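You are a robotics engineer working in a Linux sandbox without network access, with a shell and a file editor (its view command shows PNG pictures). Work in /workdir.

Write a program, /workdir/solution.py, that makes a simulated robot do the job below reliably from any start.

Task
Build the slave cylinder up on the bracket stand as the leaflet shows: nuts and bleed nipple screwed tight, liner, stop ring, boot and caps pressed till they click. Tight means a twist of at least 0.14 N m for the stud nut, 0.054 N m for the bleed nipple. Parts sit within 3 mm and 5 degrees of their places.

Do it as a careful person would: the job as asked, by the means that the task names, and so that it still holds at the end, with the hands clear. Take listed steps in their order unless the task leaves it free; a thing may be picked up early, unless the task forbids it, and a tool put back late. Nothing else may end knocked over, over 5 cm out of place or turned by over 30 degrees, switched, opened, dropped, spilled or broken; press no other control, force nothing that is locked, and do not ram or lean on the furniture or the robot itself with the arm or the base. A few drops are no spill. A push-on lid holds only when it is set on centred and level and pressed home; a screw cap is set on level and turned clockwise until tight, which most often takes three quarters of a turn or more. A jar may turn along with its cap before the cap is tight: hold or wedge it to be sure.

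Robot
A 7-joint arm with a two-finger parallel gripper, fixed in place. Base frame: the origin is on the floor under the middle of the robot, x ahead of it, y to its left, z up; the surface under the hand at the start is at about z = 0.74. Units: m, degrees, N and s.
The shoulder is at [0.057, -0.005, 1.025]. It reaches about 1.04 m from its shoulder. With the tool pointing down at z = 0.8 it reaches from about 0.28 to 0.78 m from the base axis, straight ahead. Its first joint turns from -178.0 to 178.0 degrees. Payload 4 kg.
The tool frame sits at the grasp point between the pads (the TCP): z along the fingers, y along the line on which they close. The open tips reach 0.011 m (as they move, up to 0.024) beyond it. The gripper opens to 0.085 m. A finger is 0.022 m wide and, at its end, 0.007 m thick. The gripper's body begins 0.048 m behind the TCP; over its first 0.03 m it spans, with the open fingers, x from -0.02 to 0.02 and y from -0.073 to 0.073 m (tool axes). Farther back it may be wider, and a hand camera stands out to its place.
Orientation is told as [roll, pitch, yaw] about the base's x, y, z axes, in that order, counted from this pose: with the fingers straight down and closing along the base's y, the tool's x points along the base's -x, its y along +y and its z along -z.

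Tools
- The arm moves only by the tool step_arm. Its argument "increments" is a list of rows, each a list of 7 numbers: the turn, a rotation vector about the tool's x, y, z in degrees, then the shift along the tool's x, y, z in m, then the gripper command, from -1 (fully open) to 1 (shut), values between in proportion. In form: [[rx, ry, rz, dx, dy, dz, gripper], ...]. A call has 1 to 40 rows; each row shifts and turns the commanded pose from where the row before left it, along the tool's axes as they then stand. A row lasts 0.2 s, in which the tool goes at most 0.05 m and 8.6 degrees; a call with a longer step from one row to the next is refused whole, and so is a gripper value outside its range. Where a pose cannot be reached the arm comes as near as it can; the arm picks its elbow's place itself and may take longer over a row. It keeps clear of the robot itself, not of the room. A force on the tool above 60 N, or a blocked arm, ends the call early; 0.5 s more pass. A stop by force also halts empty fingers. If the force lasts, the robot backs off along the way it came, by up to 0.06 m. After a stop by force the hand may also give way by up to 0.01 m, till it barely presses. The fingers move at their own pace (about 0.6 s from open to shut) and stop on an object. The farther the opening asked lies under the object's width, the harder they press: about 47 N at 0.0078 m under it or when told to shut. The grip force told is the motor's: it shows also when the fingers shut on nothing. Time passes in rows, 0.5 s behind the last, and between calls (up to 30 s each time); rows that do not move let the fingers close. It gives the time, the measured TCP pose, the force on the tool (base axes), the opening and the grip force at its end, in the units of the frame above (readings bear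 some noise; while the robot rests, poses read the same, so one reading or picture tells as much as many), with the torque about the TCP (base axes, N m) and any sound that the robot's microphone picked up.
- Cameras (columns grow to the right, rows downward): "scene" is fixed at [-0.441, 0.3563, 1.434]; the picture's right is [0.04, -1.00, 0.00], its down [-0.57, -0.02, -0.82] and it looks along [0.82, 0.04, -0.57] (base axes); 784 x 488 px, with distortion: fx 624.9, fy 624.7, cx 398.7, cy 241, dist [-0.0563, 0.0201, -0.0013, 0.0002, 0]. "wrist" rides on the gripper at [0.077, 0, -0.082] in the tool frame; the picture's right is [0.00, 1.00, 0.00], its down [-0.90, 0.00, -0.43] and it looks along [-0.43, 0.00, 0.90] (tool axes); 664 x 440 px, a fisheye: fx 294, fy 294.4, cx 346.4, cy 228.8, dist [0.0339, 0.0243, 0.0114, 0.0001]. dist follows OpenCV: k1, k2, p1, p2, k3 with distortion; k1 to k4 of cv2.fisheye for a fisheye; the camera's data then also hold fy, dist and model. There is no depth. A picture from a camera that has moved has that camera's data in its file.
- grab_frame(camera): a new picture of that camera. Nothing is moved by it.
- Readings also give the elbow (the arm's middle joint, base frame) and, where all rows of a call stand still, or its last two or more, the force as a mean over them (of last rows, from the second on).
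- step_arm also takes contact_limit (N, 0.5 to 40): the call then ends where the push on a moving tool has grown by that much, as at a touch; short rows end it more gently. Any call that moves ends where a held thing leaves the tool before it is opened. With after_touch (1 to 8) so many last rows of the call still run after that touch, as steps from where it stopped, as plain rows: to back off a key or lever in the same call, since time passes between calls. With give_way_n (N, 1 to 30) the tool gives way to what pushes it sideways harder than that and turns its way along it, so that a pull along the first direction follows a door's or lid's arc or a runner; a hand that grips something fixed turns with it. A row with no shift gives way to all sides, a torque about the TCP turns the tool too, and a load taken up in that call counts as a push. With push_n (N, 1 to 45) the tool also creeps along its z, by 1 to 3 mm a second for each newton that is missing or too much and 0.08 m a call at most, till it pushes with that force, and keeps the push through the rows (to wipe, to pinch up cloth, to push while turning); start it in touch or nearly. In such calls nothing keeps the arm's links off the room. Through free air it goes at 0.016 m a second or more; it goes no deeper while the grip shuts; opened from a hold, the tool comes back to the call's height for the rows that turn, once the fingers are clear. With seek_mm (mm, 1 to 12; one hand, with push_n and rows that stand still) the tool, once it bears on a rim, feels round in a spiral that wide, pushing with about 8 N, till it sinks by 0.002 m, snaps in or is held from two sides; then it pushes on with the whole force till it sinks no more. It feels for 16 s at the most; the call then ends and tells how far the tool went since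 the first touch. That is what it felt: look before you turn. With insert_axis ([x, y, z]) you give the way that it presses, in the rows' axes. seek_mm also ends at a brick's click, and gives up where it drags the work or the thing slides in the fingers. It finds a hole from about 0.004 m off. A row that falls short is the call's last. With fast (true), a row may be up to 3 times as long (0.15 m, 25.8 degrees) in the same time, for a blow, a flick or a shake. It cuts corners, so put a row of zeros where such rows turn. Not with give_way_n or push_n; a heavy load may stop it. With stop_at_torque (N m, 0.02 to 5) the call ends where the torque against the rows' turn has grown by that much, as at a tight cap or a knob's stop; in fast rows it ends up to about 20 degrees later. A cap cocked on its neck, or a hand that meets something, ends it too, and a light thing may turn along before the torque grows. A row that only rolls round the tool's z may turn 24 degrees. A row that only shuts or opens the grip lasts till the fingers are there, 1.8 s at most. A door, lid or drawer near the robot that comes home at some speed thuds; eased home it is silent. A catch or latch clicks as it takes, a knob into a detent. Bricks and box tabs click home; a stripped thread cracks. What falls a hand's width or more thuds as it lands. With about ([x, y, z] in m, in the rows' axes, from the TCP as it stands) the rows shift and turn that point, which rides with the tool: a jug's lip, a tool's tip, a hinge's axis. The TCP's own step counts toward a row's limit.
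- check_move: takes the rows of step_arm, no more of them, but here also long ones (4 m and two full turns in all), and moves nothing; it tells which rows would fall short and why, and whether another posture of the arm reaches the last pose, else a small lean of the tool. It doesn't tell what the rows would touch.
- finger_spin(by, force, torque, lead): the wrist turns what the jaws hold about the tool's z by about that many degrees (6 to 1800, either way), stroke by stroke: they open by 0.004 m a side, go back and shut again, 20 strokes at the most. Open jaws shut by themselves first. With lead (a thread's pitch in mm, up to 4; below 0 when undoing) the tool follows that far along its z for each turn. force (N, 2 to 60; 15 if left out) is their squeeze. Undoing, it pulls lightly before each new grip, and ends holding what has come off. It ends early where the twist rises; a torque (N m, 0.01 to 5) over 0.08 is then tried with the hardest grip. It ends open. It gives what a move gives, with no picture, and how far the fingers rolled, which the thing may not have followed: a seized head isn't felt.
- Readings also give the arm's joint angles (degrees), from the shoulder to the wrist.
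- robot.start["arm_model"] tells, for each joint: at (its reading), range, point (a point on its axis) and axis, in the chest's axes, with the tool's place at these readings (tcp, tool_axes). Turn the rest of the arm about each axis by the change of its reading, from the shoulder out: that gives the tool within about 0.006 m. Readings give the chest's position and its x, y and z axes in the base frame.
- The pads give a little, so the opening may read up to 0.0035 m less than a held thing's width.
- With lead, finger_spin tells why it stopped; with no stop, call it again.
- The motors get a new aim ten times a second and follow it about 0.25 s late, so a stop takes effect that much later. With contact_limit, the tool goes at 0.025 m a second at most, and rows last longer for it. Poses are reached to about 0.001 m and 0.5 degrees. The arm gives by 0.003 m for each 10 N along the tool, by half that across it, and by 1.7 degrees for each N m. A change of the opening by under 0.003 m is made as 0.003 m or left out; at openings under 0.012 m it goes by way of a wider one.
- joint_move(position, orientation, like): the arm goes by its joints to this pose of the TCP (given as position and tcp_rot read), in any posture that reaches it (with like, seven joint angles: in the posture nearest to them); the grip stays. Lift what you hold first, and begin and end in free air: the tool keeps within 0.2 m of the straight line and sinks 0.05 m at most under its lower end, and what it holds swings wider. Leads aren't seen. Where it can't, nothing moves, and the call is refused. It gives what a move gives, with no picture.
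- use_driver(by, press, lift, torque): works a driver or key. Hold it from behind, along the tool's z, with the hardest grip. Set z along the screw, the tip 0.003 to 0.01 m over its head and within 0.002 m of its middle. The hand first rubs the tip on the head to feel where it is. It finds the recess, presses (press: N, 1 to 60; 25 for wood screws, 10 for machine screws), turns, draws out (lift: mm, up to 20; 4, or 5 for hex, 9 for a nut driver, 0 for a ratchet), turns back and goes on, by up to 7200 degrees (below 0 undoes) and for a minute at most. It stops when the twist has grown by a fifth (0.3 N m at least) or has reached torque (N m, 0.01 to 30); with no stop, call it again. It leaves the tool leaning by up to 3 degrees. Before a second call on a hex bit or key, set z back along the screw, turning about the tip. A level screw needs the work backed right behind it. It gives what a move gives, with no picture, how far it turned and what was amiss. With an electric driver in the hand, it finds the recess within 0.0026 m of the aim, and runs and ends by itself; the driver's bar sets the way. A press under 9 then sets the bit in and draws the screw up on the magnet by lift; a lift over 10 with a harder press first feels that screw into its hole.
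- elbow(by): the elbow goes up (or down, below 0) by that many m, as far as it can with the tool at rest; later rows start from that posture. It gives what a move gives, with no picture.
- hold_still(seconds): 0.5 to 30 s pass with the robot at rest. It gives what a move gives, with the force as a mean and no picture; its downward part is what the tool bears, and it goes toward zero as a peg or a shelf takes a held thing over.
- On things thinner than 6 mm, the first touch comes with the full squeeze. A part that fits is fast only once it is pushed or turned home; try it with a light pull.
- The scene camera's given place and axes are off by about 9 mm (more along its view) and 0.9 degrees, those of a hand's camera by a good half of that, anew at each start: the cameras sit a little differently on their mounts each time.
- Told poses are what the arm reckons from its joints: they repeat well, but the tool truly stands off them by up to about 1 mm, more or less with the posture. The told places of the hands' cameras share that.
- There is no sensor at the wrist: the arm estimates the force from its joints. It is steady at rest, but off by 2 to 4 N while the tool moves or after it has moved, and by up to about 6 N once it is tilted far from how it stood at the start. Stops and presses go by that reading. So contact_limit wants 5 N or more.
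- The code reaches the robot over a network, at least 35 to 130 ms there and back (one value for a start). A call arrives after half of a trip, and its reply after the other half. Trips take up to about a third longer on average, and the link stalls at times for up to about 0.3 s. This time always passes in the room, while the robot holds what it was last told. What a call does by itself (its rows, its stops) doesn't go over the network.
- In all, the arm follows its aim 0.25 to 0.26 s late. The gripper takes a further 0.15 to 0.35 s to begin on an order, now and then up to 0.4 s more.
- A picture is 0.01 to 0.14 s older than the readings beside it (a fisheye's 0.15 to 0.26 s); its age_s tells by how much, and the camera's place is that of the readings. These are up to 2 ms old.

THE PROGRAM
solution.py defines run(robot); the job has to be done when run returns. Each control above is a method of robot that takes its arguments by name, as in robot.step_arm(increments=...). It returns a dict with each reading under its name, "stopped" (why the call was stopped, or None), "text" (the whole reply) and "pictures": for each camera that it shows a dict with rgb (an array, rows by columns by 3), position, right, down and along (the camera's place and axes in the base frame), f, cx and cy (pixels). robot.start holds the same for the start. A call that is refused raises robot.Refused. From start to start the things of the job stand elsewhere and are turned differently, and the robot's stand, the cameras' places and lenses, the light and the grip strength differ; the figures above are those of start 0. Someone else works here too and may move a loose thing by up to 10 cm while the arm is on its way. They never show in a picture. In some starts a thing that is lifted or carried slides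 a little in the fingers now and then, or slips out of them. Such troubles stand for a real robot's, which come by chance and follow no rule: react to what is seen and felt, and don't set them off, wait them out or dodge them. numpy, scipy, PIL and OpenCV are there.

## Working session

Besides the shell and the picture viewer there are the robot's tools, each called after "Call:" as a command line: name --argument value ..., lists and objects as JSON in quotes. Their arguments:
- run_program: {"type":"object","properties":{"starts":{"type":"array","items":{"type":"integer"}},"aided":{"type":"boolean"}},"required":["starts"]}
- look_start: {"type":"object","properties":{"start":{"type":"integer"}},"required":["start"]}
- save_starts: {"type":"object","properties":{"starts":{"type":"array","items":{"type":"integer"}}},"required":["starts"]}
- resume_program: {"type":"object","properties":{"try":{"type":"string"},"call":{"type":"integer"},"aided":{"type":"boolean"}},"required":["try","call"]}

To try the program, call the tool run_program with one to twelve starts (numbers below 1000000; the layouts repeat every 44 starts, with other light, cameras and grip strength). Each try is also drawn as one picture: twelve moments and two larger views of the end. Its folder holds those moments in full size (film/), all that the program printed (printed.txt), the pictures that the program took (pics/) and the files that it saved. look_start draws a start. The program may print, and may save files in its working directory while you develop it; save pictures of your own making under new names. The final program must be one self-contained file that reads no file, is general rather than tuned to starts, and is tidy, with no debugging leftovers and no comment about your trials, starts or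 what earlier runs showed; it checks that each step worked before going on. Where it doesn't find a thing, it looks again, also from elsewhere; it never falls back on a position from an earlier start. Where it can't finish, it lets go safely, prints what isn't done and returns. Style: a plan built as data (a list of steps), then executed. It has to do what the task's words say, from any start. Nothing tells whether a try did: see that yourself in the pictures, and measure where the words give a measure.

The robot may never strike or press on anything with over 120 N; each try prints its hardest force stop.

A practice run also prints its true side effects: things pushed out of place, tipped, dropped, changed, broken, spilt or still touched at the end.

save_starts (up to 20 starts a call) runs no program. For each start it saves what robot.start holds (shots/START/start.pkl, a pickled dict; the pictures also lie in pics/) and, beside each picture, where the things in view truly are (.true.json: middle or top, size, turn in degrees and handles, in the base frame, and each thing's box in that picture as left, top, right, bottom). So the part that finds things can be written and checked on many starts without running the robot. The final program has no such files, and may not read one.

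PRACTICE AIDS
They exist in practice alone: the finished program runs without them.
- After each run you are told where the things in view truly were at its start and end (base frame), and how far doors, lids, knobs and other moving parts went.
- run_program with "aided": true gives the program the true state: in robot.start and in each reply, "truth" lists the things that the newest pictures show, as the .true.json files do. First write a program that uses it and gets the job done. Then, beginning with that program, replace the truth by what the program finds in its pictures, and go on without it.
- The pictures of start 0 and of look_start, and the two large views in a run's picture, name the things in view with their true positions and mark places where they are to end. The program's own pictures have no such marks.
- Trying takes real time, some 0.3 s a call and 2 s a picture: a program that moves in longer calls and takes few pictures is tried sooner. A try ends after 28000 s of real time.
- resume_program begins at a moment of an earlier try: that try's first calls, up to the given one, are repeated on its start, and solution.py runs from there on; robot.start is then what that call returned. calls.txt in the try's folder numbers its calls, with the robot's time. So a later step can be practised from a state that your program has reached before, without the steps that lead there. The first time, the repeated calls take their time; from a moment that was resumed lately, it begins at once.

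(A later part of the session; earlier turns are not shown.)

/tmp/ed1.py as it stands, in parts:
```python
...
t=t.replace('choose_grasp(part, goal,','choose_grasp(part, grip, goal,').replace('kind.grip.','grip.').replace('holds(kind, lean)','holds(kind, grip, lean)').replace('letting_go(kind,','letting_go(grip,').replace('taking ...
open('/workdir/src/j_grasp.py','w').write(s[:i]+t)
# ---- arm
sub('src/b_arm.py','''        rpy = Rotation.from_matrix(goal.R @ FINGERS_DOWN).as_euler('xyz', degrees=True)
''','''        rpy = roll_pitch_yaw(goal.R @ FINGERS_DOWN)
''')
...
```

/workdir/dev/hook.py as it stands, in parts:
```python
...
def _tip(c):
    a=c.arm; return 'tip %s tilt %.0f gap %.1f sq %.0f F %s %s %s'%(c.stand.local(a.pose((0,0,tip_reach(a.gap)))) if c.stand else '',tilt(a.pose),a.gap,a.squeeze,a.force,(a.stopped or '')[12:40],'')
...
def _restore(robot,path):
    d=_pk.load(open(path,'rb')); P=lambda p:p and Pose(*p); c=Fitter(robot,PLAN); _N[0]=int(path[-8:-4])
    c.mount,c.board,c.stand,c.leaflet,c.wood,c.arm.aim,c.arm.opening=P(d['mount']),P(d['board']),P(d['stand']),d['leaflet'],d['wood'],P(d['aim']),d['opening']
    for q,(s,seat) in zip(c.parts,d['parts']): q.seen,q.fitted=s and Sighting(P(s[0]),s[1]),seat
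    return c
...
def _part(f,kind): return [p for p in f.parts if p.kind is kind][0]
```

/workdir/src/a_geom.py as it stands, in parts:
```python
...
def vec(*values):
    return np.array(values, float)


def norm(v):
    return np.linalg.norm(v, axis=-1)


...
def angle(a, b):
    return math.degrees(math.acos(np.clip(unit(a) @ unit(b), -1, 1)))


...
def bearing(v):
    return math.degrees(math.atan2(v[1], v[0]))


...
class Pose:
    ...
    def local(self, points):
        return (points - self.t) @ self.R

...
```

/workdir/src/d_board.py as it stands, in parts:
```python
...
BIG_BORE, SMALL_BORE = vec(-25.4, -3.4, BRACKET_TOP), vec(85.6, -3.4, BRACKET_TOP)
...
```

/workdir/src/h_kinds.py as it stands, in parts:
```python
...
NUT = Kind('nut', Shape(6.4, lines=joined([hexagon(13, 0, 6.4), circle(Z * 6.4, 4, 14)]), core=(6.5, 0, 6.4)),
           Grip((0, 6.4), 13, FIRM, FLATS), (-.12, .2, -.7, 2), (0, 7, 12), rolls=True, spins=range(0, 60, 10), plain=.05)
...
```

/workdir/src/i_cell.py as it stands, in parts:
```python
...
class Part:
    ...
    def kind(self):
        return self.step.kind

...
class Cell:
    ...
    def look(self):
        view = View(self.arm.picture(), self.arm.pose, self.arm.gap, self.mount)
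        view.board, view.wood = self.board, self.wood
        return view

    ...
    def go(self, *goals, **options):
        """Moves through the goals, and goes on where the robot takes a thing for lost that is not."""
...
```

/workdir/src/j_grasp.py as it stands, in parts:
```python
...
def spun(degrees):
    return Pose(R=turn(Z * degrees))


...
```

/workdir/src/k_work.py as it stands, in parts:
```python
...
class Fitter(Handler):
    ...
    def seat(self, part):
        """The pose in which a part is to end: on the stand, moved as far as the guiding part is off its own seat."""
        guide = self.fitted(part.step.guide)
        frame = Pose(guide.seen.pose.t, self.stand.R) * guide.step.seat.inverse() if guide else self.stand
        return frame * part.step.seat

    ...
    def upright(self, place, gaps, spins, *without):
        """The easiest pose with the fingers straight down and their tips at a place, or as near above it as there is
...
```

View /workdir/pics/t.png

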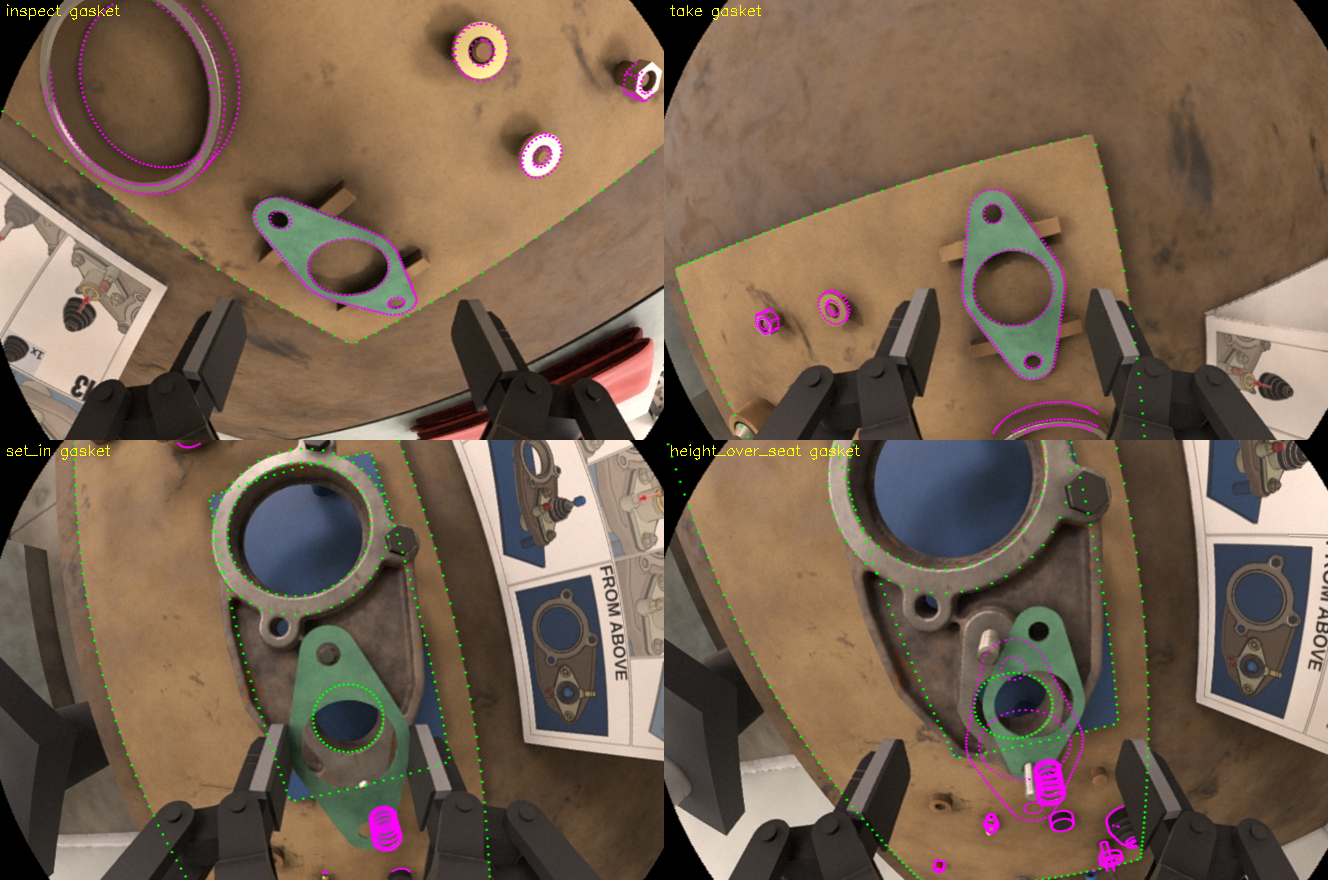

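```bash
cd /workdir; cat src/f_room.py src/j_grasp.py
```

```text
# ---------------------------------------------------------------- room for the hand

def prism(frame, x, y, top, radius=0., half_x=0., half_y=0., slope=0.):
    """An upright obstacle with a rounded box for its plan; with slope, its top rises from the table along y."""
    return (*frame((x, y, top)), *unit(frame.x[:2]), radius, half_x, half_y, slope)


def slab(frame, x0, x1, y0, y1, top):
    return prism(frame, (x0 + x1) / 2, (y0 + y1) / 2, top, 0, (x1 - x0) / 2, (y1 - y0) / 2)


def distances(points, prisms):
    """How far each point lies beside and above each prism."""
    x, y, top, cos, sin, radius, half_x, half_y, slope = np.asarray(prisms, np.float32).T[:, :, None]
    px, py, pz = np.asarray(points, np.float32).reshape(-1, 3).T
    along, across = (px - x) * cos + (py - y) * sin, (py - y) * cos - (px - x) * sin
    a, b = abs(along) - half_x, abs(across) - half_y
    beside = np.hypot(np.maximum(a, 0), np.maximum(b, 0)) + np.minimum(np.maximum(a, b), 0) - radius
    above = pz - top
    if slope.any():
        on_slope = (pz - BOARD_LEVEL + BOARD_THICKNESS - slope * (across + half_y)) / np.hypot(1, slope)
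        above = np.where(slope > 0, np.maximum(above, on_slope), above)
    return beside, above


def in_sight(eye, target, prisms):
    """Whether no prism stands between the eye and a small thing at the target."""
    return np.maximum(*distances(target + unit(eye - target) * np.arange(14, 140, 7)[:, None], prisms)).min() > 0


@functools.lru_cache(60)
def hand_balls(gap):
    """Points on the hand's faces, and the margin that each needs for the spaces between them."""
    points, margins = [], []
    for number, block in enumerate(hand_blocks(gap)):
        spacing, margin = (3.5, 0) if number in (0, 1, 4, 5) else (7, 1) if number < 9 else (14, 6)
        cube = block.reshape(2, 2, 2, 3)
        counts = [math.ceil(norm(np.diff(cube, axis=k)).max() / spacing) + 1 for k in range(3)]
        shares = np.stack(np.meshgrid(*(np.linspace(0, 1, n) for n in counts)), -1).reshape(-1, 3)
        shares = shares[((shares == 0) | (shares == 1)).any(1)]
        points.append(np.einsum('na,nb,nc,abcd->nd', *(np.c_[1 - s, s] for s in shares.T), cube))
        margins.append(np.full(len(shares), margin))
    return np.vstack(points), np.concatenate(margins)


def nearness(tool, gap, prisms, load, reach):
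    """For the hand's points and the prisms within reach of them: how far each point is beside and above each prism.

    load is what the hand holds, as points in the tool frame.
    """
    points, margins = hand_balls(round(gap))
    if load is not None:
        points, margins = np.vstack([points, load]), np.r_[margins, np.ones(len(load))]
    points, prisms = tool(points), np.asarray(prisms)
    for low, high in ((-np.inf, 20), (20, 125), (125, np.inf)):
        near = points[:, 2] - margins < BOARD_LEVEL + high + reach
        if near.any():
            middle = points[near].mean(0)
            around = distances(middle, prisms)[0][:, 0] < norm(points[near] - middle).max() + margins.max() + reach
            group = prisms[around & (prisms[:, 2] > BOARD_LEVEL + low) & (prisms[:, 2] <= BOARD_LEVEL + high)]
            if len(group):
                yield np.array(distances(points[near], group)) - margins[near]


def clearance(tool, gap, prisms, load=None, enough=25.):
    """The least distance of the hand from the prisms."""
    return min([enough] + [pair.max(0).min() for pair in nearness(tool, gap, prisms, load, enough)])


def lift_needed(tool, gap, prisms, load=None, margin=.9):
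    """How far the hand has to go up to clear the prisms by this margin."""
    return max([0] + [((margin - above) * (beside < margin)).max() for beside, above in nearness(tool, gap, prisms, load, margin)])


def between(start, end, share):
    spin = Rotation.from_matrix(end.R @ start.R.T).as_rotvec(degrees=True)
    return start.nudged(share * np.r_[end.t - start.t, spin])


def raised(pose, height):
    """The pose lifted to at least this height, and drawn toward or away from the shoulder to stay in reach."""
    lifted = pose + Z * max(0, height - pose.t[2])
    outward = unit((pose.t - WRIST_TO_TCP * pose.z - SHOULDER) * (1, 1, 0))
    for shift in (0, -15, 15, -30, 30, -50, 50, -75, 75, -110, 110):
        if posture(lifted + outward * shift) is not None:
            return lifted + outward * shift
    return None


def board_prisms(board):
    """The bench, the wall beside it, the board and the holders on it, and the spanner."""
    return [slab(board, -900, 900, -900, 900, -BOARD_THICKNESS), slab(board, 660, 900, -900, 900, 900),
            slab(board, *BOARD, 0),
            *(prism(board, x, 35, 7.7, 0, 4.5, 29) for x in (-333, -277)), prism(board, -305, 35, 7.7, 0, 28, 10),
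            *(prism(board, x, y, 7.7, 6) for x in (-315, -265) for y in (-65, -120)),
            prism(board, -185, -80, 25, 24), prism(board, -240, -180, 25, 18), prism(board, -240, -180, 121, 10, 35),
            prism(board, 219, -110, 10, 11), prism(board, 219, 43, 12, 7.5), prism(board, 355, 45, 16, 12.5)]


def stand_prisms(stand):
    """The stand with its bracket, bolt heads and studs."""
    rounds = ((*BIG_BORE[:2], 51), (28, -3, 57), (62, -6, 52), (86, -8, 44), (106, -2, 31), (124, -3, 21.5))
    return [slab(stand, *STAND_BASE, STAND_BASE_TOP), *(prism(stand, x, y, BRACKET_TOP, radius) for x, y, radius in rounds),
            prism(stand, -77, 20, 74, 14), prism(stand, -2, 50, 74, 14),
            *(prism(stand, SMALL_BORE[0] + x, SMALL_BORE[1], STUD_TOP, 4) for x in STUDS)]


def locate_leaflet(views, board):
    """The prism of the leaflet, which leans back from a foot line behind the board."""
    box, pixel = (-560, 620, 90, 300), 3
    table, white, shown = board(grid(box, pixel) - Z * BOARD_THICKNESS), 0, 0
    for view in views:
        colours, seen = plan_view(view, view.tones, table)
        white, shown = white + seen * ((colours[..., 1] > .15) & (colours[..., 1] + colours[..., 2] > .1)), shown + seen
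    sheet = cv2.morphologyEx((white > .6 * shown).astype(np.uint8), cv2.MORPH_CLOSE, np.ones((5, 9)))
    count, labels, stats, _ = cv2.connectedComponentsWithStats(sheet)
    if count < 2:
        return slab(board, -560, 620, 300, 500, 240)
    sheet = labels == 1 + stats[1:, cv2.CC_STAT_AREA].argmax()
    columns = np.flatnonzero(sheet.any(0))
    front = np.c_[columns, sheet.argmax(0)[columns]] * pixel + box[::2]
    best = None
    for yaw in np.arange(-30, 30.1, .5):
        along, across = (front @ turn(Z * yaw)[:2, :2]).T
        foot = np.percentile(across, 5)
        on_line = abs(across - foot) < 4
        if best is None or on_line.sum() > best[0]:
            best = on_line.sum(), yaw, foot, along[across < foot + 25]
    _, yaw, foot, along = best
    return prism(board * Pose(R=turn(Z * yaw)), (along.min() + along.max()) / 2, foot + 97, 240, 0, np.ptp(along) / 2 + 12, 100, 1.5)
# ---------------------------------------------------------------- choosing a grasp

HOVER = 16.


@dataclass
class Goal:
    """Where a part is to go: poses that will do, the least and most height above them at which it may be let go,
    how far the fingers may lean then, and what each pose costs later on."""
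    poses: list
    drop: tuple
    slant: float = 95.
    costs: list = ()


@dataclass
class Grasp:
    """A way to take a part to a goal: the tool's pose in the part's frame, and the part's pose where it is let go."""
    cost: float
    grip: Grip
    hold: Pose
    opening: float
    release: Pose


def spun(degrees):
    return Pose(R=turn(Z * degrees))


def tilt(pose):
    """How far the fingers point away from straight down."""
    return angle(pose.z, -Z)


@functools.cache
def holds(kind, grip, lean):
    """The tool poses in a part's frame, leaning so far about its y, with enough of it between the pads: (cost, pose)."""
    tip, length, found = tip_reach(grip.width), grip.zone[1] - grip.zone[0], []
    zone = Z * (np.linspace(*grip.zone, 31)[:, None] - kind.shape.height / 2)
    R = turn(Y * lean) @ FINGERS_DOWN
    depths = np.arange(2.5 - length / 2, length / 2 + 4.6, max(.7, length / 10))
    for aside, depth in itertools.product((0, -3, 3, -6, 6, -8, 8), depths):
        hold = Pose(zone.mean(0) - R @ (aside, 0, tip - depth), R)
        x, _, z = hold.local(zone).T
        share = np.clip(np.minimum(11 - abs(x), tip - z) / 3.5, 0, 1).mean()
        if share > grip.bite and abs(aside) <= grip.play:
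            found.append((3 * (1 - share) + abs(aside) / 8 + abs(depth) / 40, Pose(R=turn(X * lean * grip.skew / 90)) * hold))
    return found


def strain(tool, rise):
    """What it costs the arm to stand at this pose and that much above it; None where it cannot."""
    postures = [posture(tool), posture(tool + Z * rise)]
    if all(q is not None for q in postures):
        return max((np.maximum(0, vec(45 - q[3], q[3] - 125, abs(q[4]) - 130, q[5] - 100, abs(q[6]) - 120)) / (10, 10, 40, 10, 60)).sum()
                   for q in postures)


def taking(part, grip, tool, fixed, loose):
    """What it costs to bring the hand round a part at this pose, and the opening for that; None where it cannot be done."""
    grazing = tool + Z * 1.4 * (part.kind.shape.height < 3)
    if clearance(grazing, grip.width, fixed, enough=1) < .9:
        return None
    for spare in (12, 8, 5):
        opening = min(WIDE, grip.width + spare)
        room = clearance(tool, opening, loose, enough=7)
        if room > 1.5 + spare / 4 and clearance(grazing, opening, fixed + part.prisms(), enough=1) > .9:
            return (7 - room) / 4 + (12 - spare) / 6, opening


def reachable(goal, hold):
    """The poses of a goal that the arm can bring a part to with this hold, cheapest first: (cost, pose)."""
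    found = []
    for place, later in itertools.zip_longest(goal.poses, goal.costs, fillvalue=0):
        tool = place * hold
        cost = strain(tool, goal.drop[1] + HOVER + 20) if tilt(tool) < goal.slant else None
        if cost is not None:
            found.append((cost + later + (tilt(tool) / 35) ** 2 + 2 * max(0, -tool.x[2]), place))
    return sorted(found, key=lambda pair: pair[0])


def letting_go(grip, hold, places, drop, prisms):
    """The least cost of letting a part go over one of the places, (cost, pose), and its pose then; or None."""
    (least, most), best, failures = drop, None, 0
    for cost, pose in places:
        if failures > 7 + len(places) // 3 or (best and cost > best[0] - .3):
            break
        tool = pose * hold + Z * least
        lift = lift_needed(tool, min(WIDE, grip.width + 6), prisms)
        if lift <= most - least:
            lift = max(lift, lift_needed(tool, grip.width, prisms))
        cost += lift / (most - least + 1)
        if lift <= most - least and (best is None or cost < best[0]):
            best = cost, pose + Z * (least + lift)
        else:
            failures += 1
    return best


def choose_grasp(part, grip, goal, fixed, loose):
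    """The best grasp that takes a part from where it rests to the goal, or None."""
    kind, pose, options = part.kind, part.seen.pose, []
    floor = pose(kind.shape.hull)[:, 2].min() - 7
    tips = vec(*[(x, y * grip.width / 2, tip_reach(grip.width)) for x in (-11, 11) for y in (-1, 1)])

    @functools.cache
    def places(lean, keyed):
        return reachable(goal, spun(keyed) * holds(kind, grip, lean)[0][1])

    @functools.cache
    def release(lean, keyed, hold):
        return letting_go(grip, spun(keyed) * hold, places(lean, keyed), goal.drop, fixed + loose)

    for lean, spin in itertools.product((-90, 90) if grip.skew else range(-170, 181, 10), grip.spins):
        turned, keyed = pose * spun(spin), spin * kind.keyed
        tool = turned * holds(kind, grip, lean)[0][1]
        allowed = tilt(tool) < 53 and sum(angle(tool.z, barred) < 12 for barred in part.barred) < 2
        cost = strain(tool, HOVER + kind.shape.height) if allowed and places(lean, keyed) else None
        if cost is not None:
            cost += (tilt(tool) / 30) ** 2 + 2 * abs(tool.y[2]) + places(lean, keyed)[0][0]
            options += [(cost + more, lean, spin, hold) for more, hold in holds(kind, grip, lean) if turned(hold(tips))[:, 2].min() > floor]
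    best, patience = None, 150
    for cost, lean, spin, hold in sorted(options, key=lambda option: option[0]):
        if best and (cost > best.cost - .3 or patience < 0):
            break
        keyed = spin * kind.keyed
        if release(lean, keyed, hold):
            effort, place = release(lean, keyed, hold)
            cost += effort - places(lean, keyed)[0][0]
            if best is None or cost < best.cost - .3:
                patience -= best is not None
                take = taking(part, grip, pose * spun(spin) * hold, fixed, loose)
                if take and (best is None or cost + take[0] < best.cost):
                    best = Grasp(cost + take[0], grip, spun(spin) * hold, take[1], place * spun(keyed - spin))
    return best


def choose_shove(part, prisms, far=30.):
    """The best way to push a part along the ground with the back of a finger: (tool pose, shift), or None."""
    hull, middle = part.seen.pose(part.kind.shape.hull), part.seen.pose.t
    floor, options = hull[:, 2].min(), []
    walls = [p for p in prisms if p[2] > floor + 3]
    for way in map(heading, range(0, 360, 15)):
        room = [np.maximum(*distances(hull + way * k, walls)).min() for k in np.linspace(0, far, 6)]
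        if min(room) > min(room[0], 2) - 2:
            behind = vec(*middle[:2], floor) + way * (((hull - middle) @ way).min() - 14)
            cost = way @ unit(middle * (1, 1, 0)) * np.clip(norm(middle[:2]) / 200 - 2.7, -1, 1) - min(room[-1], 25) / 10
            for R, aside in itertools.product(LOOKS[abs(LOOKS[:, :, 1] @ way) > .95], (0, -6, 6, -11, 11)):
                tool = Pose(behind - R @ (aside, 0, tip_reach(0)), R)
                options.append((cost + tilt(tool) / 24 + abs(aside) / 10, tool, way))
    for _, tool, way in sorted(options, key=lambda option: option[0]):
        track = [tool + way * k for k in np.linspace(0, far + 7, 4)]
        if all(strain(pose, 40) is not None for pose in track[::3]):
            lifts = list(itertools.takewhile(lambda lift: lift < middle[2] - floor + 1,
                                             (lift_needed(pose, 0, prisms, margin=1.2) for pose in track)))
            if len(lifts) == len(track):
                return tool + Z * max(lifts), way * far
    return None
```

```bash
cd /workdir; for s in 44 51 56 61 66 70 75 76 77 80 83; do echo "== $s"; cat runs/052_start$s/printed.txt | cut -c1-120; grep -A1 "take_bearings liner" runs/052_start$s/log.txt | head -0; done; dev/G 052_start44 "tb nut" 60 0 170
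```

```text
== 44
Mishap: the nut does not get tight.
Mishap: the nut does not get tight.
Mishap: the nut does not get tight.
Mishap: the nut does not get tight.
Mishap: the rod has slid in the fingers.
The slave cylinder is built.
== 51
The slave cylinder is built.
== 56
Mishap: a move was stopped: stopped in row 3: the held thing left the tool; the commanded pose is now the measured one.
The slave cylinder is built.
== 61
The slave cylinder is built.
== 66
The slave cylinder is built.
== 70
The slave cylinder is built.
== 75
The slave cylinder is built.
== 76
The slave cylinder is built.
== 77
Mishap: the nut is not on its thread.
The slave cylinder is built.
== 80
The slave cylinder is built.
== 83
Mishap: something is in the way of the bleed nipple.
Mishap: a move was stopped: stopped in row 2: the held thing left the tool; the commanded pose is now the measured one.
The slave cylinder is built.
213 tb nut True m 0.48 seat [0. -0. 0.] INHAND [-0.1 -1. 0.8] tilt 0/0 p29
216 lower short 0.0 tip [126.8 -2.2 88.2] tilt 0 gap 12.9 sq 29 F [0.5 0.5 4.8] p29
216 work_in short 2.2 of 3.2 tip [126.8 -2.2 88.2] tilt 0 gap 12.9 sq 29 F [0.5 0.5 4.8] p29
218 set_in nut tip [127.5 -2.4 100.6] tilt 0 gap 19.2 sq 0 F [0.4 -1.4 0.7] p29
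220 lower short 0.0 tip [128.3 -3.1 80.9] tilt 0 gap 19.2 sq 0 F [0.2 0.1 1.] p29
253 TROUBLE screw nut the nut does not get tight | tip [127.6 -3. 80.4] tilt 0 gap 21.7 sq 0 F [0.6 -0.2 -0.2] p29 ['[127.8 -2.7 108.1] 0 -105.0', '[-265. -119.8 11.1] 0 
257 lower short 0.0 tip [127.6 -3.9 81.] tilt 0 gap 35.7 sq 0 F [1.2 -0.8 0.6] p29
263 lower short 0.0 tip [127.6 -3.3 99.6] tilt 0 gap 35.3 sq 0 F [1. 0.1 2.2] p29
265 straighten nut True p29
268 lower short 0.0 tip [128.1 -4.1 80.6] tilt 0 gap 19.2 sq 0 F [-0.3 0.1 -0.3] p29
300 TROUBLE screw nut the nut does not get tight | tip [127.7 -3.1 80.6] tilt 0 gap 21.7 sq 0 F [0.2 0.2 0.3] p29 ['[127.8 -2.7 108.1] 0 -105.0', '[-265. -119.8 11.1] 0 -
304 lower short 0.0 tip [127.5 -3.6 80.8] tilt 0 gap 35.7 sq 0 F [0.7 -0.3 0.5] p29
310 lower short 0.0 tip [127.5 -3.6 99.9] tilt 0 gap 34.7 sq 0 F [0.9 -1.1 2.] p29
312 straighten nut True p29
315 lower short 0.0 tip [127.4 -3.9 80.8] tilt 0 gap 18.9 sq 0 F [-0.4 -1. 2.1] p29
332 ! finger_spin the twist at the wrist rose to the torque asked for None
333 screw nut tip [127.3 -3.7 106.] tilt 0 gap 18.9 sq 0 F [0. 0.3 0.] p29
337 inspect nut True standing [-264.8 -122. 10.9] tilt 0 q 0.77 lead 23 err [1.5 0.7 0.2] 0 p30
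337 grasp_for nut skew0 cost 1.4 tilt 0->0 open 25 drop 6.0 p30
344 lower short 0.0 tip [-264.5 -121.6 9.3] tilt 0 gap 24.8 sq 0 F [0.9 -0.4 1.8] p31
350 tb nut True m 0.43 seat [0. 0. 0.] INHAND [1.4 -0.6 -0.1] tilt 0/0 p32
352 lower short 0.0 tip [46.7 -3.6 87.5] tilt 0 gap 12.9 sq 29 F [0.4 -1.1 4.8] p32
352 work_in short 1.5 of 3.2 tip [46.7 -3.6 87.5] tilt 0 gap 12.9 sq 29 F [0.4 -1.1 4.8] p32
354 set_in nut tip [47. -3.1 99.4] tilt 0 gap 19.2 sq 0 F [-0.3 -1. 0.4] p32
356 lower short 0.0 tip [47.4 -3.5 81.2] tilt 0 gap 19.2 sq 0 F [0.4 -1.1 1.1] p32
387 TROUBLE screw nut the nut does not get tight | tip [47.6 -2.9 80.8] tilt 0 gap 21.7 sq 0 F [1.5 -1.1 -0.7] p32 ['[128.2 -3.1 82.1] 0 -112.0', '[48.3 -2.4 108.1] 0 -10
391 lower short 0.0 tip [47. -4.6 80.2] tilt 0 gap 34.7 sq 0 F [0.9 -0.7 0.9] p32
397 lower short 0.0 tip [47.7 -3.3 100.1] tilt 0 gap 34.7 sq 0 F [0.5 -1.3 0.8] p32
399 straighten nut True p32
402 lower short 0.0 tip [47.7 -3.4 81.] tilt 0 gap 18.9 sq 0 F [1.2 0.1 0.] p32
431 TROUBLE screw nut the nut does not get tight | tip [47.2 -2.8 80.2] tilt 0 gap 20.6 sq 0 F [-0.1 -0.3 1.2] p32 ['[128.2 -3.1 82.1] 0 -112.0', '[48.3 -2.4 108.1] 0 -10
435 lower short 0.0 tip [47.7 -3.6 81.1] tilt 0 gap 34.7 sq 0 F [1.2 -0.2 -0.1] p32
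441 lower short 0.0 tip [47.9 -3.5 99.9] tilt 0 gap 34.7 sq 0 F [0.4 0. 0.9] p32
443 straighten nut True p32
446 lower short 0.0 tip [48.1 -3.3 80.8] tilt 0 gap 18.9 sq 0 F [0.8 -0.7 1.3] p32
477 ! finger_spin the twist at the wrist rose to the torque asked for None
478 screw nut tip [48.5 -3.8 104.9] tilt 0 gap 20.3 sq 0 F [0.4 -1.1 0.4] p32
486 inspect spring True lying [439.5 125.5 -0.2] tilt 90 q 0.24 lead 34 err [-1. -0.6 -0.7] 90 p34
486 grasp_for spring None p34
486 grasp_for spring None p34
486 grasp_for spring skew0 cost 1.6 tilt 20->20 open 36 drop 0.2 p34
492 lower short 0.0 tip [442.5 131.8 -5.2] tilt 20 gap 35.7 sq 0 F [0.9 -1.4 -0.3] p35
498 lower short 0.0 tip [159.1 -164.8 6.1] tilt 20 gap 22.7 sq 18 F [0.8 -0.9 0.1] p35
508 inspect spring True lying [148.2 -163.8 11.8] tilt 90 q 0.37 lead 100 err [0.5 -0.3 0.3] 90 p37
508 grasp_for spring skew0 cost 6.2 tilt 20->70 open 36 drop 65.9 p37
512 lower short 0.0 tip [143.3 -165.7 6.8] tilt 20 gap 35.7 sq 0 F [1.8 -1.3 1.3] p38
516 ! refused joint_move it found no way there; nothing moved
519 tb spring True m 0.31 seat [-0. 0. 0.] INHAND [-1.3 -0.2 0.5] tilt 180/0 SLID p39
521 lower short 0.0 tip [91.5 -3.4 111.3] tilt 70 gap 22.7 sq 18 F [3.1 -2.8 2.8] p39
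521 work_in short 0.4 of 7.3 tip [91.5 -3.4 111.3] tilt 70 gap 22.7 sq 18 F [3.1 -2.8 2.8] p39
523 set_in spring tip [90.5 -3.6 143.7] tilt 70 gap 29.0 sq 0 F [2.7 -0.8 2.8] p39
528 lower short 0.0 tip [85.7 -3.6 95.5] tilt 0 gap 0.0 sq 24 F [0.2 -1. 0.4] p39
529 push False short -0.1 F [0.6 -0.7 0.4] p39
536 inspect cup seal True leaning [271.6 102.9 -0.] tilt 48 q 0.44 lead 28 err [0.3 1.3 -0.8] 44 p41
536 grasp_for cup seal None p41
536 grasp_for cup seal skew0 cost 5.0 tilt 4->50 open 36 drop 2.6 p41
542 lower short 0.0 tip [272. 109.6 -2.7] tilt 4 gap 36.4 sq 0 F [-0.5 -0.4 0.6] p42
548 lower short 0.0 tip [141.9 -168.2 10.4] tilt 50 gap 21.3 sq 4 F [0.1 1.9 1.3] p42
554 inspect cup seal True standing [149.3 -167.7 5.] tilt 0 q 0.82 lead 31 err [-0.9 0.5 0.1] 0 p43
554 grasp_for cup seal skew0 cost 2.7 tilt 0->0 open 36 drop 38.7 p43
559 lower short 0.0 tip [147.7 -169.4 5.2] tilt 0 gap 36.0 sq 0 F [1.3 -0.4 0.8] p44
```

```bash
cd /workdir; ls runs/052_start44 | head -30; sed -n 218,256p runs/052_start44/calls.txt | cut -c1-260; grep -l "does not get tight" runs/*/printed.txt; grep -l "not on its thread" runs/*/printed.txt
```

```text
calls.txt
data.pkl
film
film.png
log.txt
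pics
printed.txt
solution.py
state0021.pkl
state0041.pkl
state0138.pkl
state0159.pkl
state0178.pkl
state0200.pkl
state0333.pkl
state0478.pkl
state0529.pkl
state0572.pkl
state0595.pkl
state0625.pkl
state0668.pkl
state0707.pkl
state0749.pkl
state0781.pkl
state0814.pkl
218 414.9 s step_arm
219 416.2 s step_arm
220 421.0 s step_arm
221 434.5 s step_arm
222 450.2 s step_arm
223 452.8 s step_arm
224 468.0 s step_arm
225 470.5 s step_arm
226 485.6 s step_arm
227 488.7 s step_arm
228 504.5 s step_arm
229 507.2 s step_arm
230 522.6 s step_arm
231 525.2 s step_arm
232 526.7 s step_arm
233 532.5 s finger_spin
234 548.0 s step_arm
235 550.0 s step_arm
236 551.9 s step_arm
237 557.4 s finger_spin
238 572.4 s step_arm
239 574.3 s step_arm
240 576.0 s step_arm
241 582.1 s finger_spin
242 596.7 s step_arm
243 598.7 s step_arm
244 600.7 s step_arm
245 606.8 s finger_spin
246 621.4 s step_arm
247 623.5 s step_arm
248 625.2 s step_arm
249 631.2 s finger_spin
250 646.6 s step_arm
251 648.5 s step_arm
252 650.4 s step_arm
253 656.5 s finger_spin
254 657.6 s step_arm
255 658.6 s step_arm
256 660.6 s step_arm
runs/044_start2/printed.txt
runs/045_start38/printed.txt
runs/052_start44/printed.txt
runs/042_start4/printed.txt
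runs/044_start2/printed.txt
runs/044_start7/printed.txt
runs/045_start0/printed.txt
runs/045_start31/printed.txt
runs/052_start77/printed.txt
```

```bash
cd /workdir; for r in runs/045_start* runs/05[02]_start*; do echo -n "$(basename $r): "; awk '/ set_in nut/{a=$1} / screw nut tip/{printf "%d ", $1-a} / set_in bleed/{a=$1} / screw bleed nipple tip/{printf "| %d ", $1-a}' $r/log.txt; echo; done
```

```text
045_start0: 15 
045_start11: 15 15 | 13 
045_start13: 15 17 | 13 
045_start14: 15 15 | 15 
045_start15: 15 19 | 16 
045_start2: 15 15 | 16 
045_start22: 
045_start31: 15 21 
045_start38: 15 17 | 200 
045_start5: 15 15 | 13 
045_start7: 15 15 | 17 
045_start8: 19 15 | 16 
050_start16: 18 18 | 16 
050_start18: 18 18 | 16 
050_start19: 20 22 | 16 
050_start21: 16 16 | 16 
050_start23: 20 23 | 16 
050_start25: 22 19 
050_start29: 32 19 | 13 
050_start30: 17 19 | 16 
050_start34: 22 22 | 16 
050_start35: 16 18 | 16 
050_start41: 16 18 | 19 
050_start42: 17 18 | 16 
052_start44: 115 124 | 19 
052_start46: 
052_start51: 17 17 | 13 
052_start56: 22 20 | 16 
052_start61: 21 19 | 16 
052_start66: 20 23 | 16 
052_start70: 17 19 | 16 
052_start75: 20 22 | 16 
052_start76: 17 18 | 16 
052_start77: 21 48 | 13 
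052_start80: 19 17 | 16 
052_start83: 17 18 | 13 
```

```bash
cd /workdir; grep -A24 "def screw(self" runs/045_start0/solution.py; grep -E "^NUT_TIGHT|^NIPPLE_TIGHT|Step\(NUT" runs/045_start0/solution.py; dev/G 052_start77 "tb nut" 28 0 230; dev/G 052_start44 "TROUBLE screw nut" 30 0 300 | grep TROUBLE; dev/G 050_start29 "tb nut" 9 0 200
```

```text
    def screw(self, part, stroke, tips, travel, pitch, torque):
        """Runs a part down its thread in strokes about its axis, then tightens it."""
        arm, grip = self.arm, part.kind.grip
        shut, wide = grip.width - 4, grip.width + 6
        foot = self.seat(part).t - Z * part.kind.shape.height / 2
        first = bearing(part.step.seat.t - SMALL_BORE) + stroke / 2
        start = self.upright(foot + Z * (tips + travel), [grip.width], (first, first + 180), part)
        self.travel(start + Z * 14, wide)
        if self.lower(start) > 2:
            raise Trouble(f'something is in the way of the {part.kind.name}')
        strokes = travel / pitch * 6
        for done in range(0, math.ceil(strokes) + 20, 5):
            levels = [start + -Z * travel * min(1, (done + k) / strokes) for k in range(5)]
            self.go(*(goal for level in levels for goal in (wide, level, shut, level * spun(stroke))))
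            if arm.gap < grip.width - 2.5:
                raise Trouble(f'the {part.kind.name} is not on its thread')
            if done + 5 > strokes - 6:
                self.go(wide, levels[-1] * spun(stroke / 2 - 15))
                arm.read(arm.robot.finger_spin(by=30, lead=pitch, torque=torque))
                arm.aim, arm.opening = arm.pose, arm.gap
                if 'torque' in arm.stopped:
                    return self.go(wide, arm.aim + Z * 25)
        raise Trouble(f'the {part.kind.name} does not get tight')

    def height_over_seat(self, part, side):
NUT_TIGHT = screwed(stroke=60, tips=1.6, travel=6.6, pitch=1.25, torque=.2)
NIPPLE_TIGHT = screwed(stroke=44, tips=11.5, travel=3.2, pitch=1, torque=.11)
    *(Step(NUT, bore(78.9, x), (6, 8), [NUT_TIGHT], spins=(30, 210)) for x in STUDS),
155 tb nut True m 0.50 seat [0. -0. 0.] INHAND [0.3 0.7 0.7] tilt 0/0 p29
157 lower short 0.0 tip [128.2 -3.4 88.] tilt 0 gap 12.8 sq 30 F [0.4 -0.8 4.4] p29
157 work_in short 2.0 of 3.2 tip [128.2 -3.4 88.] tilt 0 gap 12.8 sq 30 F [0.4 -0.8 4.4] p29
159 set_in nut tip [127.9 -3.4 99.7] tilt 0 gap 19.3 sq 0 F [0.4 -0.9 -1.6] p29
161 lower short 0.0 tip [127.5 -4. 80.5] tilt 0 gap 19.3 sq 0 F [0.8 -0.4 -0.5] p29
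179 ! finger_spin the twist at the wrist rose to the torque asked for None
180 screw nut tip [127.3 -3.4 106.5] tilt 0 gap 19.3 sq 0 F [1. -1.3 -2.3] p29
184 inspect nut True standing [-263.9 -123.8 10.9] tilt 0 q 0.72 lead 23 err [0.7 -0.2 0.1] 0 p30
184 grasp_for nut skew0 cost 1.4 tilt 0->0 open 25 drop 6.0 p30
190 lower short 0.0 tip [-264.1 -123.5 10.] tilt 0 gap 25.6 sq 0 F [-0.2 -2.1 -0.7] p31
196 tb nut True m 0.48 seat [0. 0. 0.] INHAND [-0.3 -0.8 -0.] tilt 0/0 p32
198 lower short 0.0 tip [47.7 -3.1 88.1] tilt 0 gap 13.1 sq 35 F [-0.8 -0.8 3.3] p32
198 work_in short 2.1 of 3.2 tip [47.7 -3.1 88.1] tilt 0 gap 13.1 sq 35 F [-0.8 -0.8 3.3] p32
200 set_in nut tip [47.3 -3.7 100.1] tilt 0 gap 19.3 sq 0 F [1. -0.5 -2.3] p32
202 lower short 0.0 tip [47.3 -3.4 80.8] tilt 0 gap 19.3 sq 0 F [0.3 -0.6 -0.9] p32
219 ! step_arm stopped in row 3: the held thing left the tool; the commanded pose is now the measured one None
220 TROUBLE screw nut the nut is not on its thread | tip [49.5 -4.1 85.1] tilt 0 gap 7.9 sq 1 F [-4.8 -2.1 6.8] p32 ['[128. -3.8 82.] 0 -156.0', '[47. -2.2 109.] 0 -150.0']
226 lower short 0.0 tip [47.5 -3.2 81.] tilt 0 gap 34.7 sq 0 F [1.7 -0.3 -1.5] p32
232 lower short 0.0 tip [47.8 -3.5 99.5] tilt 0 gap 34.7 sq 0 F [-0.2 -0.4 -2.1] p32
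234 straighten nut True p32
237 lower short 0.0 tip [47.6 -3.3 80.6] tilt 0 gap 18.7 sq 0 F [1. -1.8 0.1] p32
247 ! finger_spin the twist at the wrist rose to the torque asked for None
248 screw nut tip [47.4 -3.8 105.9] tilt 0 gap 19.3 sq 0 F [-1.2 -0.1 -1.9] p32
252 inspect spring True standing [325.2 86.4 17.1] tilt 0 q 0.67 lead 66 err [0.4 -1.4 -0.2] 0 p33
252 grasp_for spring skew0 cost 1.4 tilt 10->10 open 36 drop 67.5 p33
258 lower short 0.0 tip [327.5 85.3 13.3] tilt 10 gap 36.0 sq 0 F [1.2 0.1 -1.1] p34
264 tb spring True m 0.53 seat [0. -0. 0.] INHAND [0.4 0.1 0.9] tilt 0/0 p35
266 lower short 0.0 tip [87.4 -3.8 101.5] tilt 10 gap 23.6 sq 18 F [0.6 -0.9 -1.4] p35
266 work_in short -0.9 of 5.7 tip [87.4 -3.8 101.5] tilt 10 gap 23.6 sq 18 F [0.6 -0.9 -1.4] p35
253 TROUBLE screw nut the nut does not get tight | tip [127.6 -3. 80.4] tilt 0 gap 21.7 sq 0 F [0.6 -0.2 -0.2] p29 ['[127.8 -2.7 108.1] 0 -105.0', '[-265. -119.8 11.1] 0 -45.0']
300 TROUBLE screw nut the nut does not get tight | tip [127.7 -3.1 80.6] tilt 0 gap 21.7 sq 0 F [0.2 0.2 0.3] p29 ['[127.8 -2.7 108.1] 0 -105.0', '[-265. -119.8 11.1] 0 -45.0']
387 TROUBLE screw nut the nut does not get tight | tip [47.6 -2.9 80.8] tilt 0 gap 21.7 sq 0 F [1.5 -1.1 -0.7] p32 ['[128.2 -3.1 82.1] 0 -112.0', '[48.3 -2.4 108.1] 0 -105.0']
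431 TROUBLE screw nut the nut does not get tight | tip [47.2 -2.8 80.2] tilt 0 gap 20.6 sq 0 F [-0.1 -0.3 1.2] p32 ['[128.2 -3.1 82.1] 0 -112.0', '[48.3 -2.4 108.1] 0 -105.0']
196 tb nut True m 0.39 seat [-0. 0. 0.] INHAND [0.9 0. 2.1] tilt 0/0 p30
199 lower short 3.9 tip [127.8 -3.7 89.9] tilt 0 gap 13.2 sq 52 F [0.8 -1.4 -0.4] STOP p30
200 ! step_arm stopped in row 5: the held thing left the tool; the commanded pose is now the measured one None
202 work_in short 6.3 of 3.2 tip [120.1 -1.6 92.4] tilt 1 gap 3.9 sq 0 F [2.2 0.4 5.9] p30
202 TROUBLE set_in nut the nut does not go in | tip [120.1 -1.6 92.4] tilt 1 gap 3.9 sq 0 F [2.2 0.4 5.9] p30 ['[126.5 -4.4 106.] 0 75.0', '[-266.5 -119.3 11.] 0 -45.0']
208 lower short 0.0 tip [127.4 -3.1 81.] tilt 0 gap 34.8 sq 0 F [0.5 0.3 0.1] p30
214 lower short 0.0 tip [127.4 -3.6 99.9] tilt 0 gap 35.1 sq 0 F [1.7 0. 0.8] p30
216 straighten nut True p30
219 lower short 0.0 tip [127.5 -3.5 81.2] tilt 0 gap 19.2 sq 0 F [1.6 0.1 -1.1] p30
233 ! finger_spin the twist at the wrist rose to the torque asked for None
```

```bash
cd /workdir; cat exp/ring.py | head -30; cat dev/mk.sh; sed -n 1,140p src/i_cell.py
```

```text
def run(robot):
    c=_restore(robot,'/workdir/runs/050_start25/state0349.pkl'); c.arm.aim=c.arm.pose; c.arm.opening=c.arm.gap
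    part=_part(c,RING); c.held,c.grip,c.hold,part.seen,part.handled=part,RING.grip,Pose(),None,True
    c.free_hand()
    try: c.fit(part)
    except Trouble as e: print('Stopped',e)
#!/bin/bash
# mk.sh extra.py : src/a..  + extra -> solution.py
cd /workdir; cat "$@" > solution.py; python3 -c "import ast;ast.parse(open('solution.py').read())"
# ---------------------------------------------------------------- getting about and looking

CAMERA = vec(78, 0, -82)
ARM_BASE = prism(Pose(), *SHOULDER[:2], 1080, 50)
SURVEY = ((-210, -60, 220, 180), (-210, -60, 220, 90), (60, -40, 170, 90),
          (300, -20, 220, 90), (400, -60, 220, 0), (300, -130, 220, -50))
SURVEY_AGAIN = ((-300, -110, 170, 130), (-130, -140, 170, 0), (-60, 20, 190, 180), (110, 20, 190, 0), (60, -170, 170, 180),
                (260, -150, 150, 180), (420, -150, 150, 90), (400, 20, 150, 90))
LOOKS = np.array([turn(heading(way) * tilt) @ axes(-Z, heading(side)) for side in range(0, 360, 15)
                  for tilt, ways in ((0, 1), (12, 8), (24, 12), (36, 12)) for way in range(0, 360, 360 // ways)])


@dataclass(eq=False)
class Part:
    """The part for a step, and what is known of it.

    seen: where it was last. mistaken: where something else was taken for it. barred: directions in which the hand
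    did not get to it. sure: it was plain how it lay when it was taken. laid: the pose in which the hand then laid it down.
    handled: the hand has had it, so it may have fallen.
    """
    step: 'Step'
    seen: Sighting = None
    mistaken: list = field(default_factory=list)
    fitted: bool = False
    barred: list = field(default_factory=list)
    sure: bool = False
    laid: Pose = None
    handled: bool = False

    @property
    def kind(self):
        return self.step.kind

    def prisms(self):
        pose, shape = self.seen.pose, self.kind.shape
        foot = pose * Pose(-Z * shape.height / 2)
        if self.kind.blocks and pose.z[2] > .9:
            return [prism(foot, *block) for block in self.kind.blocks]
        rise = abs(pose.z[2])
        run = math.sqrt(max(0, 1 - rise ** 2))
        frame = Pose(pose.t, axes(Z, pose.z + 1e-6 * X))
        top = shape.height / 2 * rise + shape.radius * run
        return [prism(frame, 0, 0, top, shape.radius * rise, shape.height / 2 * run, shape.radius * (1 - rise))]


class Cell:
    """The robot at the bench, with what it has seen of the bench."""

    def __init__(self, robot, plan):
        self.arm = Arm(robot)
        self.mount, self.wood = Pose(), 0
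        self.board = self.stand = self.leaflet = None
        self.held = self.grip = self.hold = self.load = self.origin = None
        self.parts = [Part(step) for step in plan]

    def supports(self):
        return board_prisms(self.board) + stand_prisms(self.stand)

    def prisms(self, *without):
        parts = [part for part in self.parts if part.seen and part not in without]
        return self.supports() + [self.leaflet, ARM_BASE] + [p for part in parts for p in part.prisms()]

    def mounted_edges(self, eye):
        """The edges of the stand, and of the barrel once it is on, that show from eye; all in the stand's frame."""
        points, tangents = stand_edges(eye)
        mounted = [part for part in self.parts if part.fitted]
        screens = stand_prisms(self.stand) + [p for part in mounted for p in part.prisms()]
        sight = self.stand(points[:, None] + unit(eye - points)[:, None] * np.arange(4, 130, 6)[:, None])
        shown = np.maximum(*distances(sight, screens)).min(0).reshape(len(points), -1).min(1) > -.3
        edges = [(points[shown], tangents[shown])]
        for pose in (self.stand.inverse() * part.seen.pose for part in mounted if part.kind is BARREL):
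            points, tangents = BARREL.shape.outline(pose.local(eye))
            shown = pose(points)[:, 2] > BRACKET_TOP
            edges.append((pose(points[shown]), tangents[shown] @ pose.R.T))
        return joined(edges)

    def look(self):
        view = View(self.arm.picture(), self.arm.pose, self.arm.gap, self.mount)
        view.board, view.wood = self.board, self.wood
        return view

    def holding(self):
        return self.arm.squeeze > 1.2 and 2 < self.arm.gap < self.grip.width + 2.5

    def go(self, *goals, **options):
        """Moves through the goals, and goes on where the robot takes a thing for lost that is not."""
        arm = self.arm
        for rest in (goals, *[goals[-1:]] * 3):
            if arm.move(*rest, **options):
                return
            if 'left the tool' not in arm.stopped or self.held and not self.holding():
                break
        raise Trouble(f'a move was stopped: {arm.stopped}')

    def travel(self, goal, opening=None):
        """Goes to a pose in free air, directly or else by way of a pose high over the bench."""
        high = Pose(vec(*self.stand.t[:2], BOARD_LEVEL + 300), axes(-Z, -self.stand.t * (1, 1, 0)))
        if not (self.cross(goal, opening) or self.cross(high) and self.cross(goal, opening)):
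            raise Trouble('there is no clear way')

    def cross(self, goal, opening=None):
        """Goes to a pose by the lowest way that clears everything. False if there is none."""
        arm, prisms, start = self.arm, self.prisms(), self.arm.aim
        gaps = np.linspace(arm.gap, arm.gap if opening is None else opening, 5)
        arrival = (goal,) if opening is None else (opening, goal)

        def clear(poses, gaps, margin):
            return all(clearance(pose, gap, prisms, self.load) > margin for pose in poses for gap in set(gaps))

        def straight(low, high, gap):
            count = math.ceil(max(norm(high.t - low.t) / 8, angle(high.x, low.x) / 4, angle(high.z, low.z) / 3, 1))
            margin = min(4, clearance(low, gap, prisms, self.load) - .5)
            return clear((between(low, high, (k + 1) / count) for k in range(count)), [gap], margin)

        if (norm(goal.t - start.t) < 70 and max(angle(goal.x, start.x), angle(goal.z, start.z)) < 20
                and clear([start], gaps, 3) and straight(start, goal, gaps[-1])):
            self.go(*arrival, still=2)
            return True
        for height in BOARD_LEVEL + vec(0, 75, 110, 145, 180, 220, 270, 330):
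            up, over = raised(start, height), raised(goal, height)
            if up is None or over is None:
                continue
            first, last = posture(up), posture(over)
            count = math.ceil((abs(last - first) / (2, 2, 3, 3, 5, 5, 10)).max()) + 2
            if (clear(map(tool_pose, np.linspace(first, last, count)), gaps[:1], 18) and clear([over], gaps, 6)
                    and straight(start, up, gaps[0]) and straight(goal, over, gaps[-1])):
                if norm(up.t - start.t) > 1:
                    self.go(up)
                if not arm.swing(over):
                    return False
                self.go(*arrival, still=2)
                return True
        return False

    def viewpoint(self, target, side=None, standoff=55., past=()):
        """A tool pose that shows the target from near, the camera toward side if that is given; None if it is hidden."""
        options, prisms, screens = [], self.prisms(), self.prisms(*past)
        tilts = np.degrees(np.arccos(np.minimum(1, -LOOKS[:, 2, 2])))
        toward = unit(LOOKS @ (CAMERA - Z * standoff))
        costs = tilts / 25 + np.arccos(np.clip(LOOKS[:, :, 0] @ self.arm.aim.x, -1, 1)) / 3
```

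```bash
cd /workdir; cat > exp/nut.py <<'E'
def run(robot):
    c=_restore(robot,'/workdir/runs/052_start44/state0200.pkl'); arm=c.arm
    part=_part(c,NUT); 
    foot = c.seat(part).t - Z * part.kind.shape.height / 2
    start=arm.pose; first = bearing(part.step.seat.t - SMALL_BORE) + 30
    start=c.upright(foot + Z * 2.4, [13], (first, first + 180), part); arm.aim=start; arm.opening=19
    print('start',c.stand.local(start.t),c.stand.local(arm.pose.t),angle(start.x,arm.pose.x))
    def tr(tag):
        c.look(); t=[t for t in c.truth if t['name']=='stud nut']; t=min(t,key=lambda t:norm(vec(*t['centre'])*1000-foot)) if t else None
        print(tag,t and (c.stand.local(vec(*t['centre'])*1000),t['tilt'],t['yaw']),_tip(c),'T',arm.reply['ft_torque'],'yaw %.0f'%bearing(arm.pose.x))
    tr('0')
    for k in range(3):
        c.go(*(19, start, 9, start * spun(60) + -Z * .95) * 5)
        arm.aim += Z * (arm.pose.t[2] - arm.aim.t[2] - .5)
        tr('g%d'%k)
    for k in range(6):
        c.go(19,start); tr(' open')
        c.go(9); tr(' shut')
        c.go(start * spun(60) + -Z * .95); tr(' turned')
E
dev/mk.sh src/*.py dev/hook.py exp/nut.py
```

```text
(no output)
```

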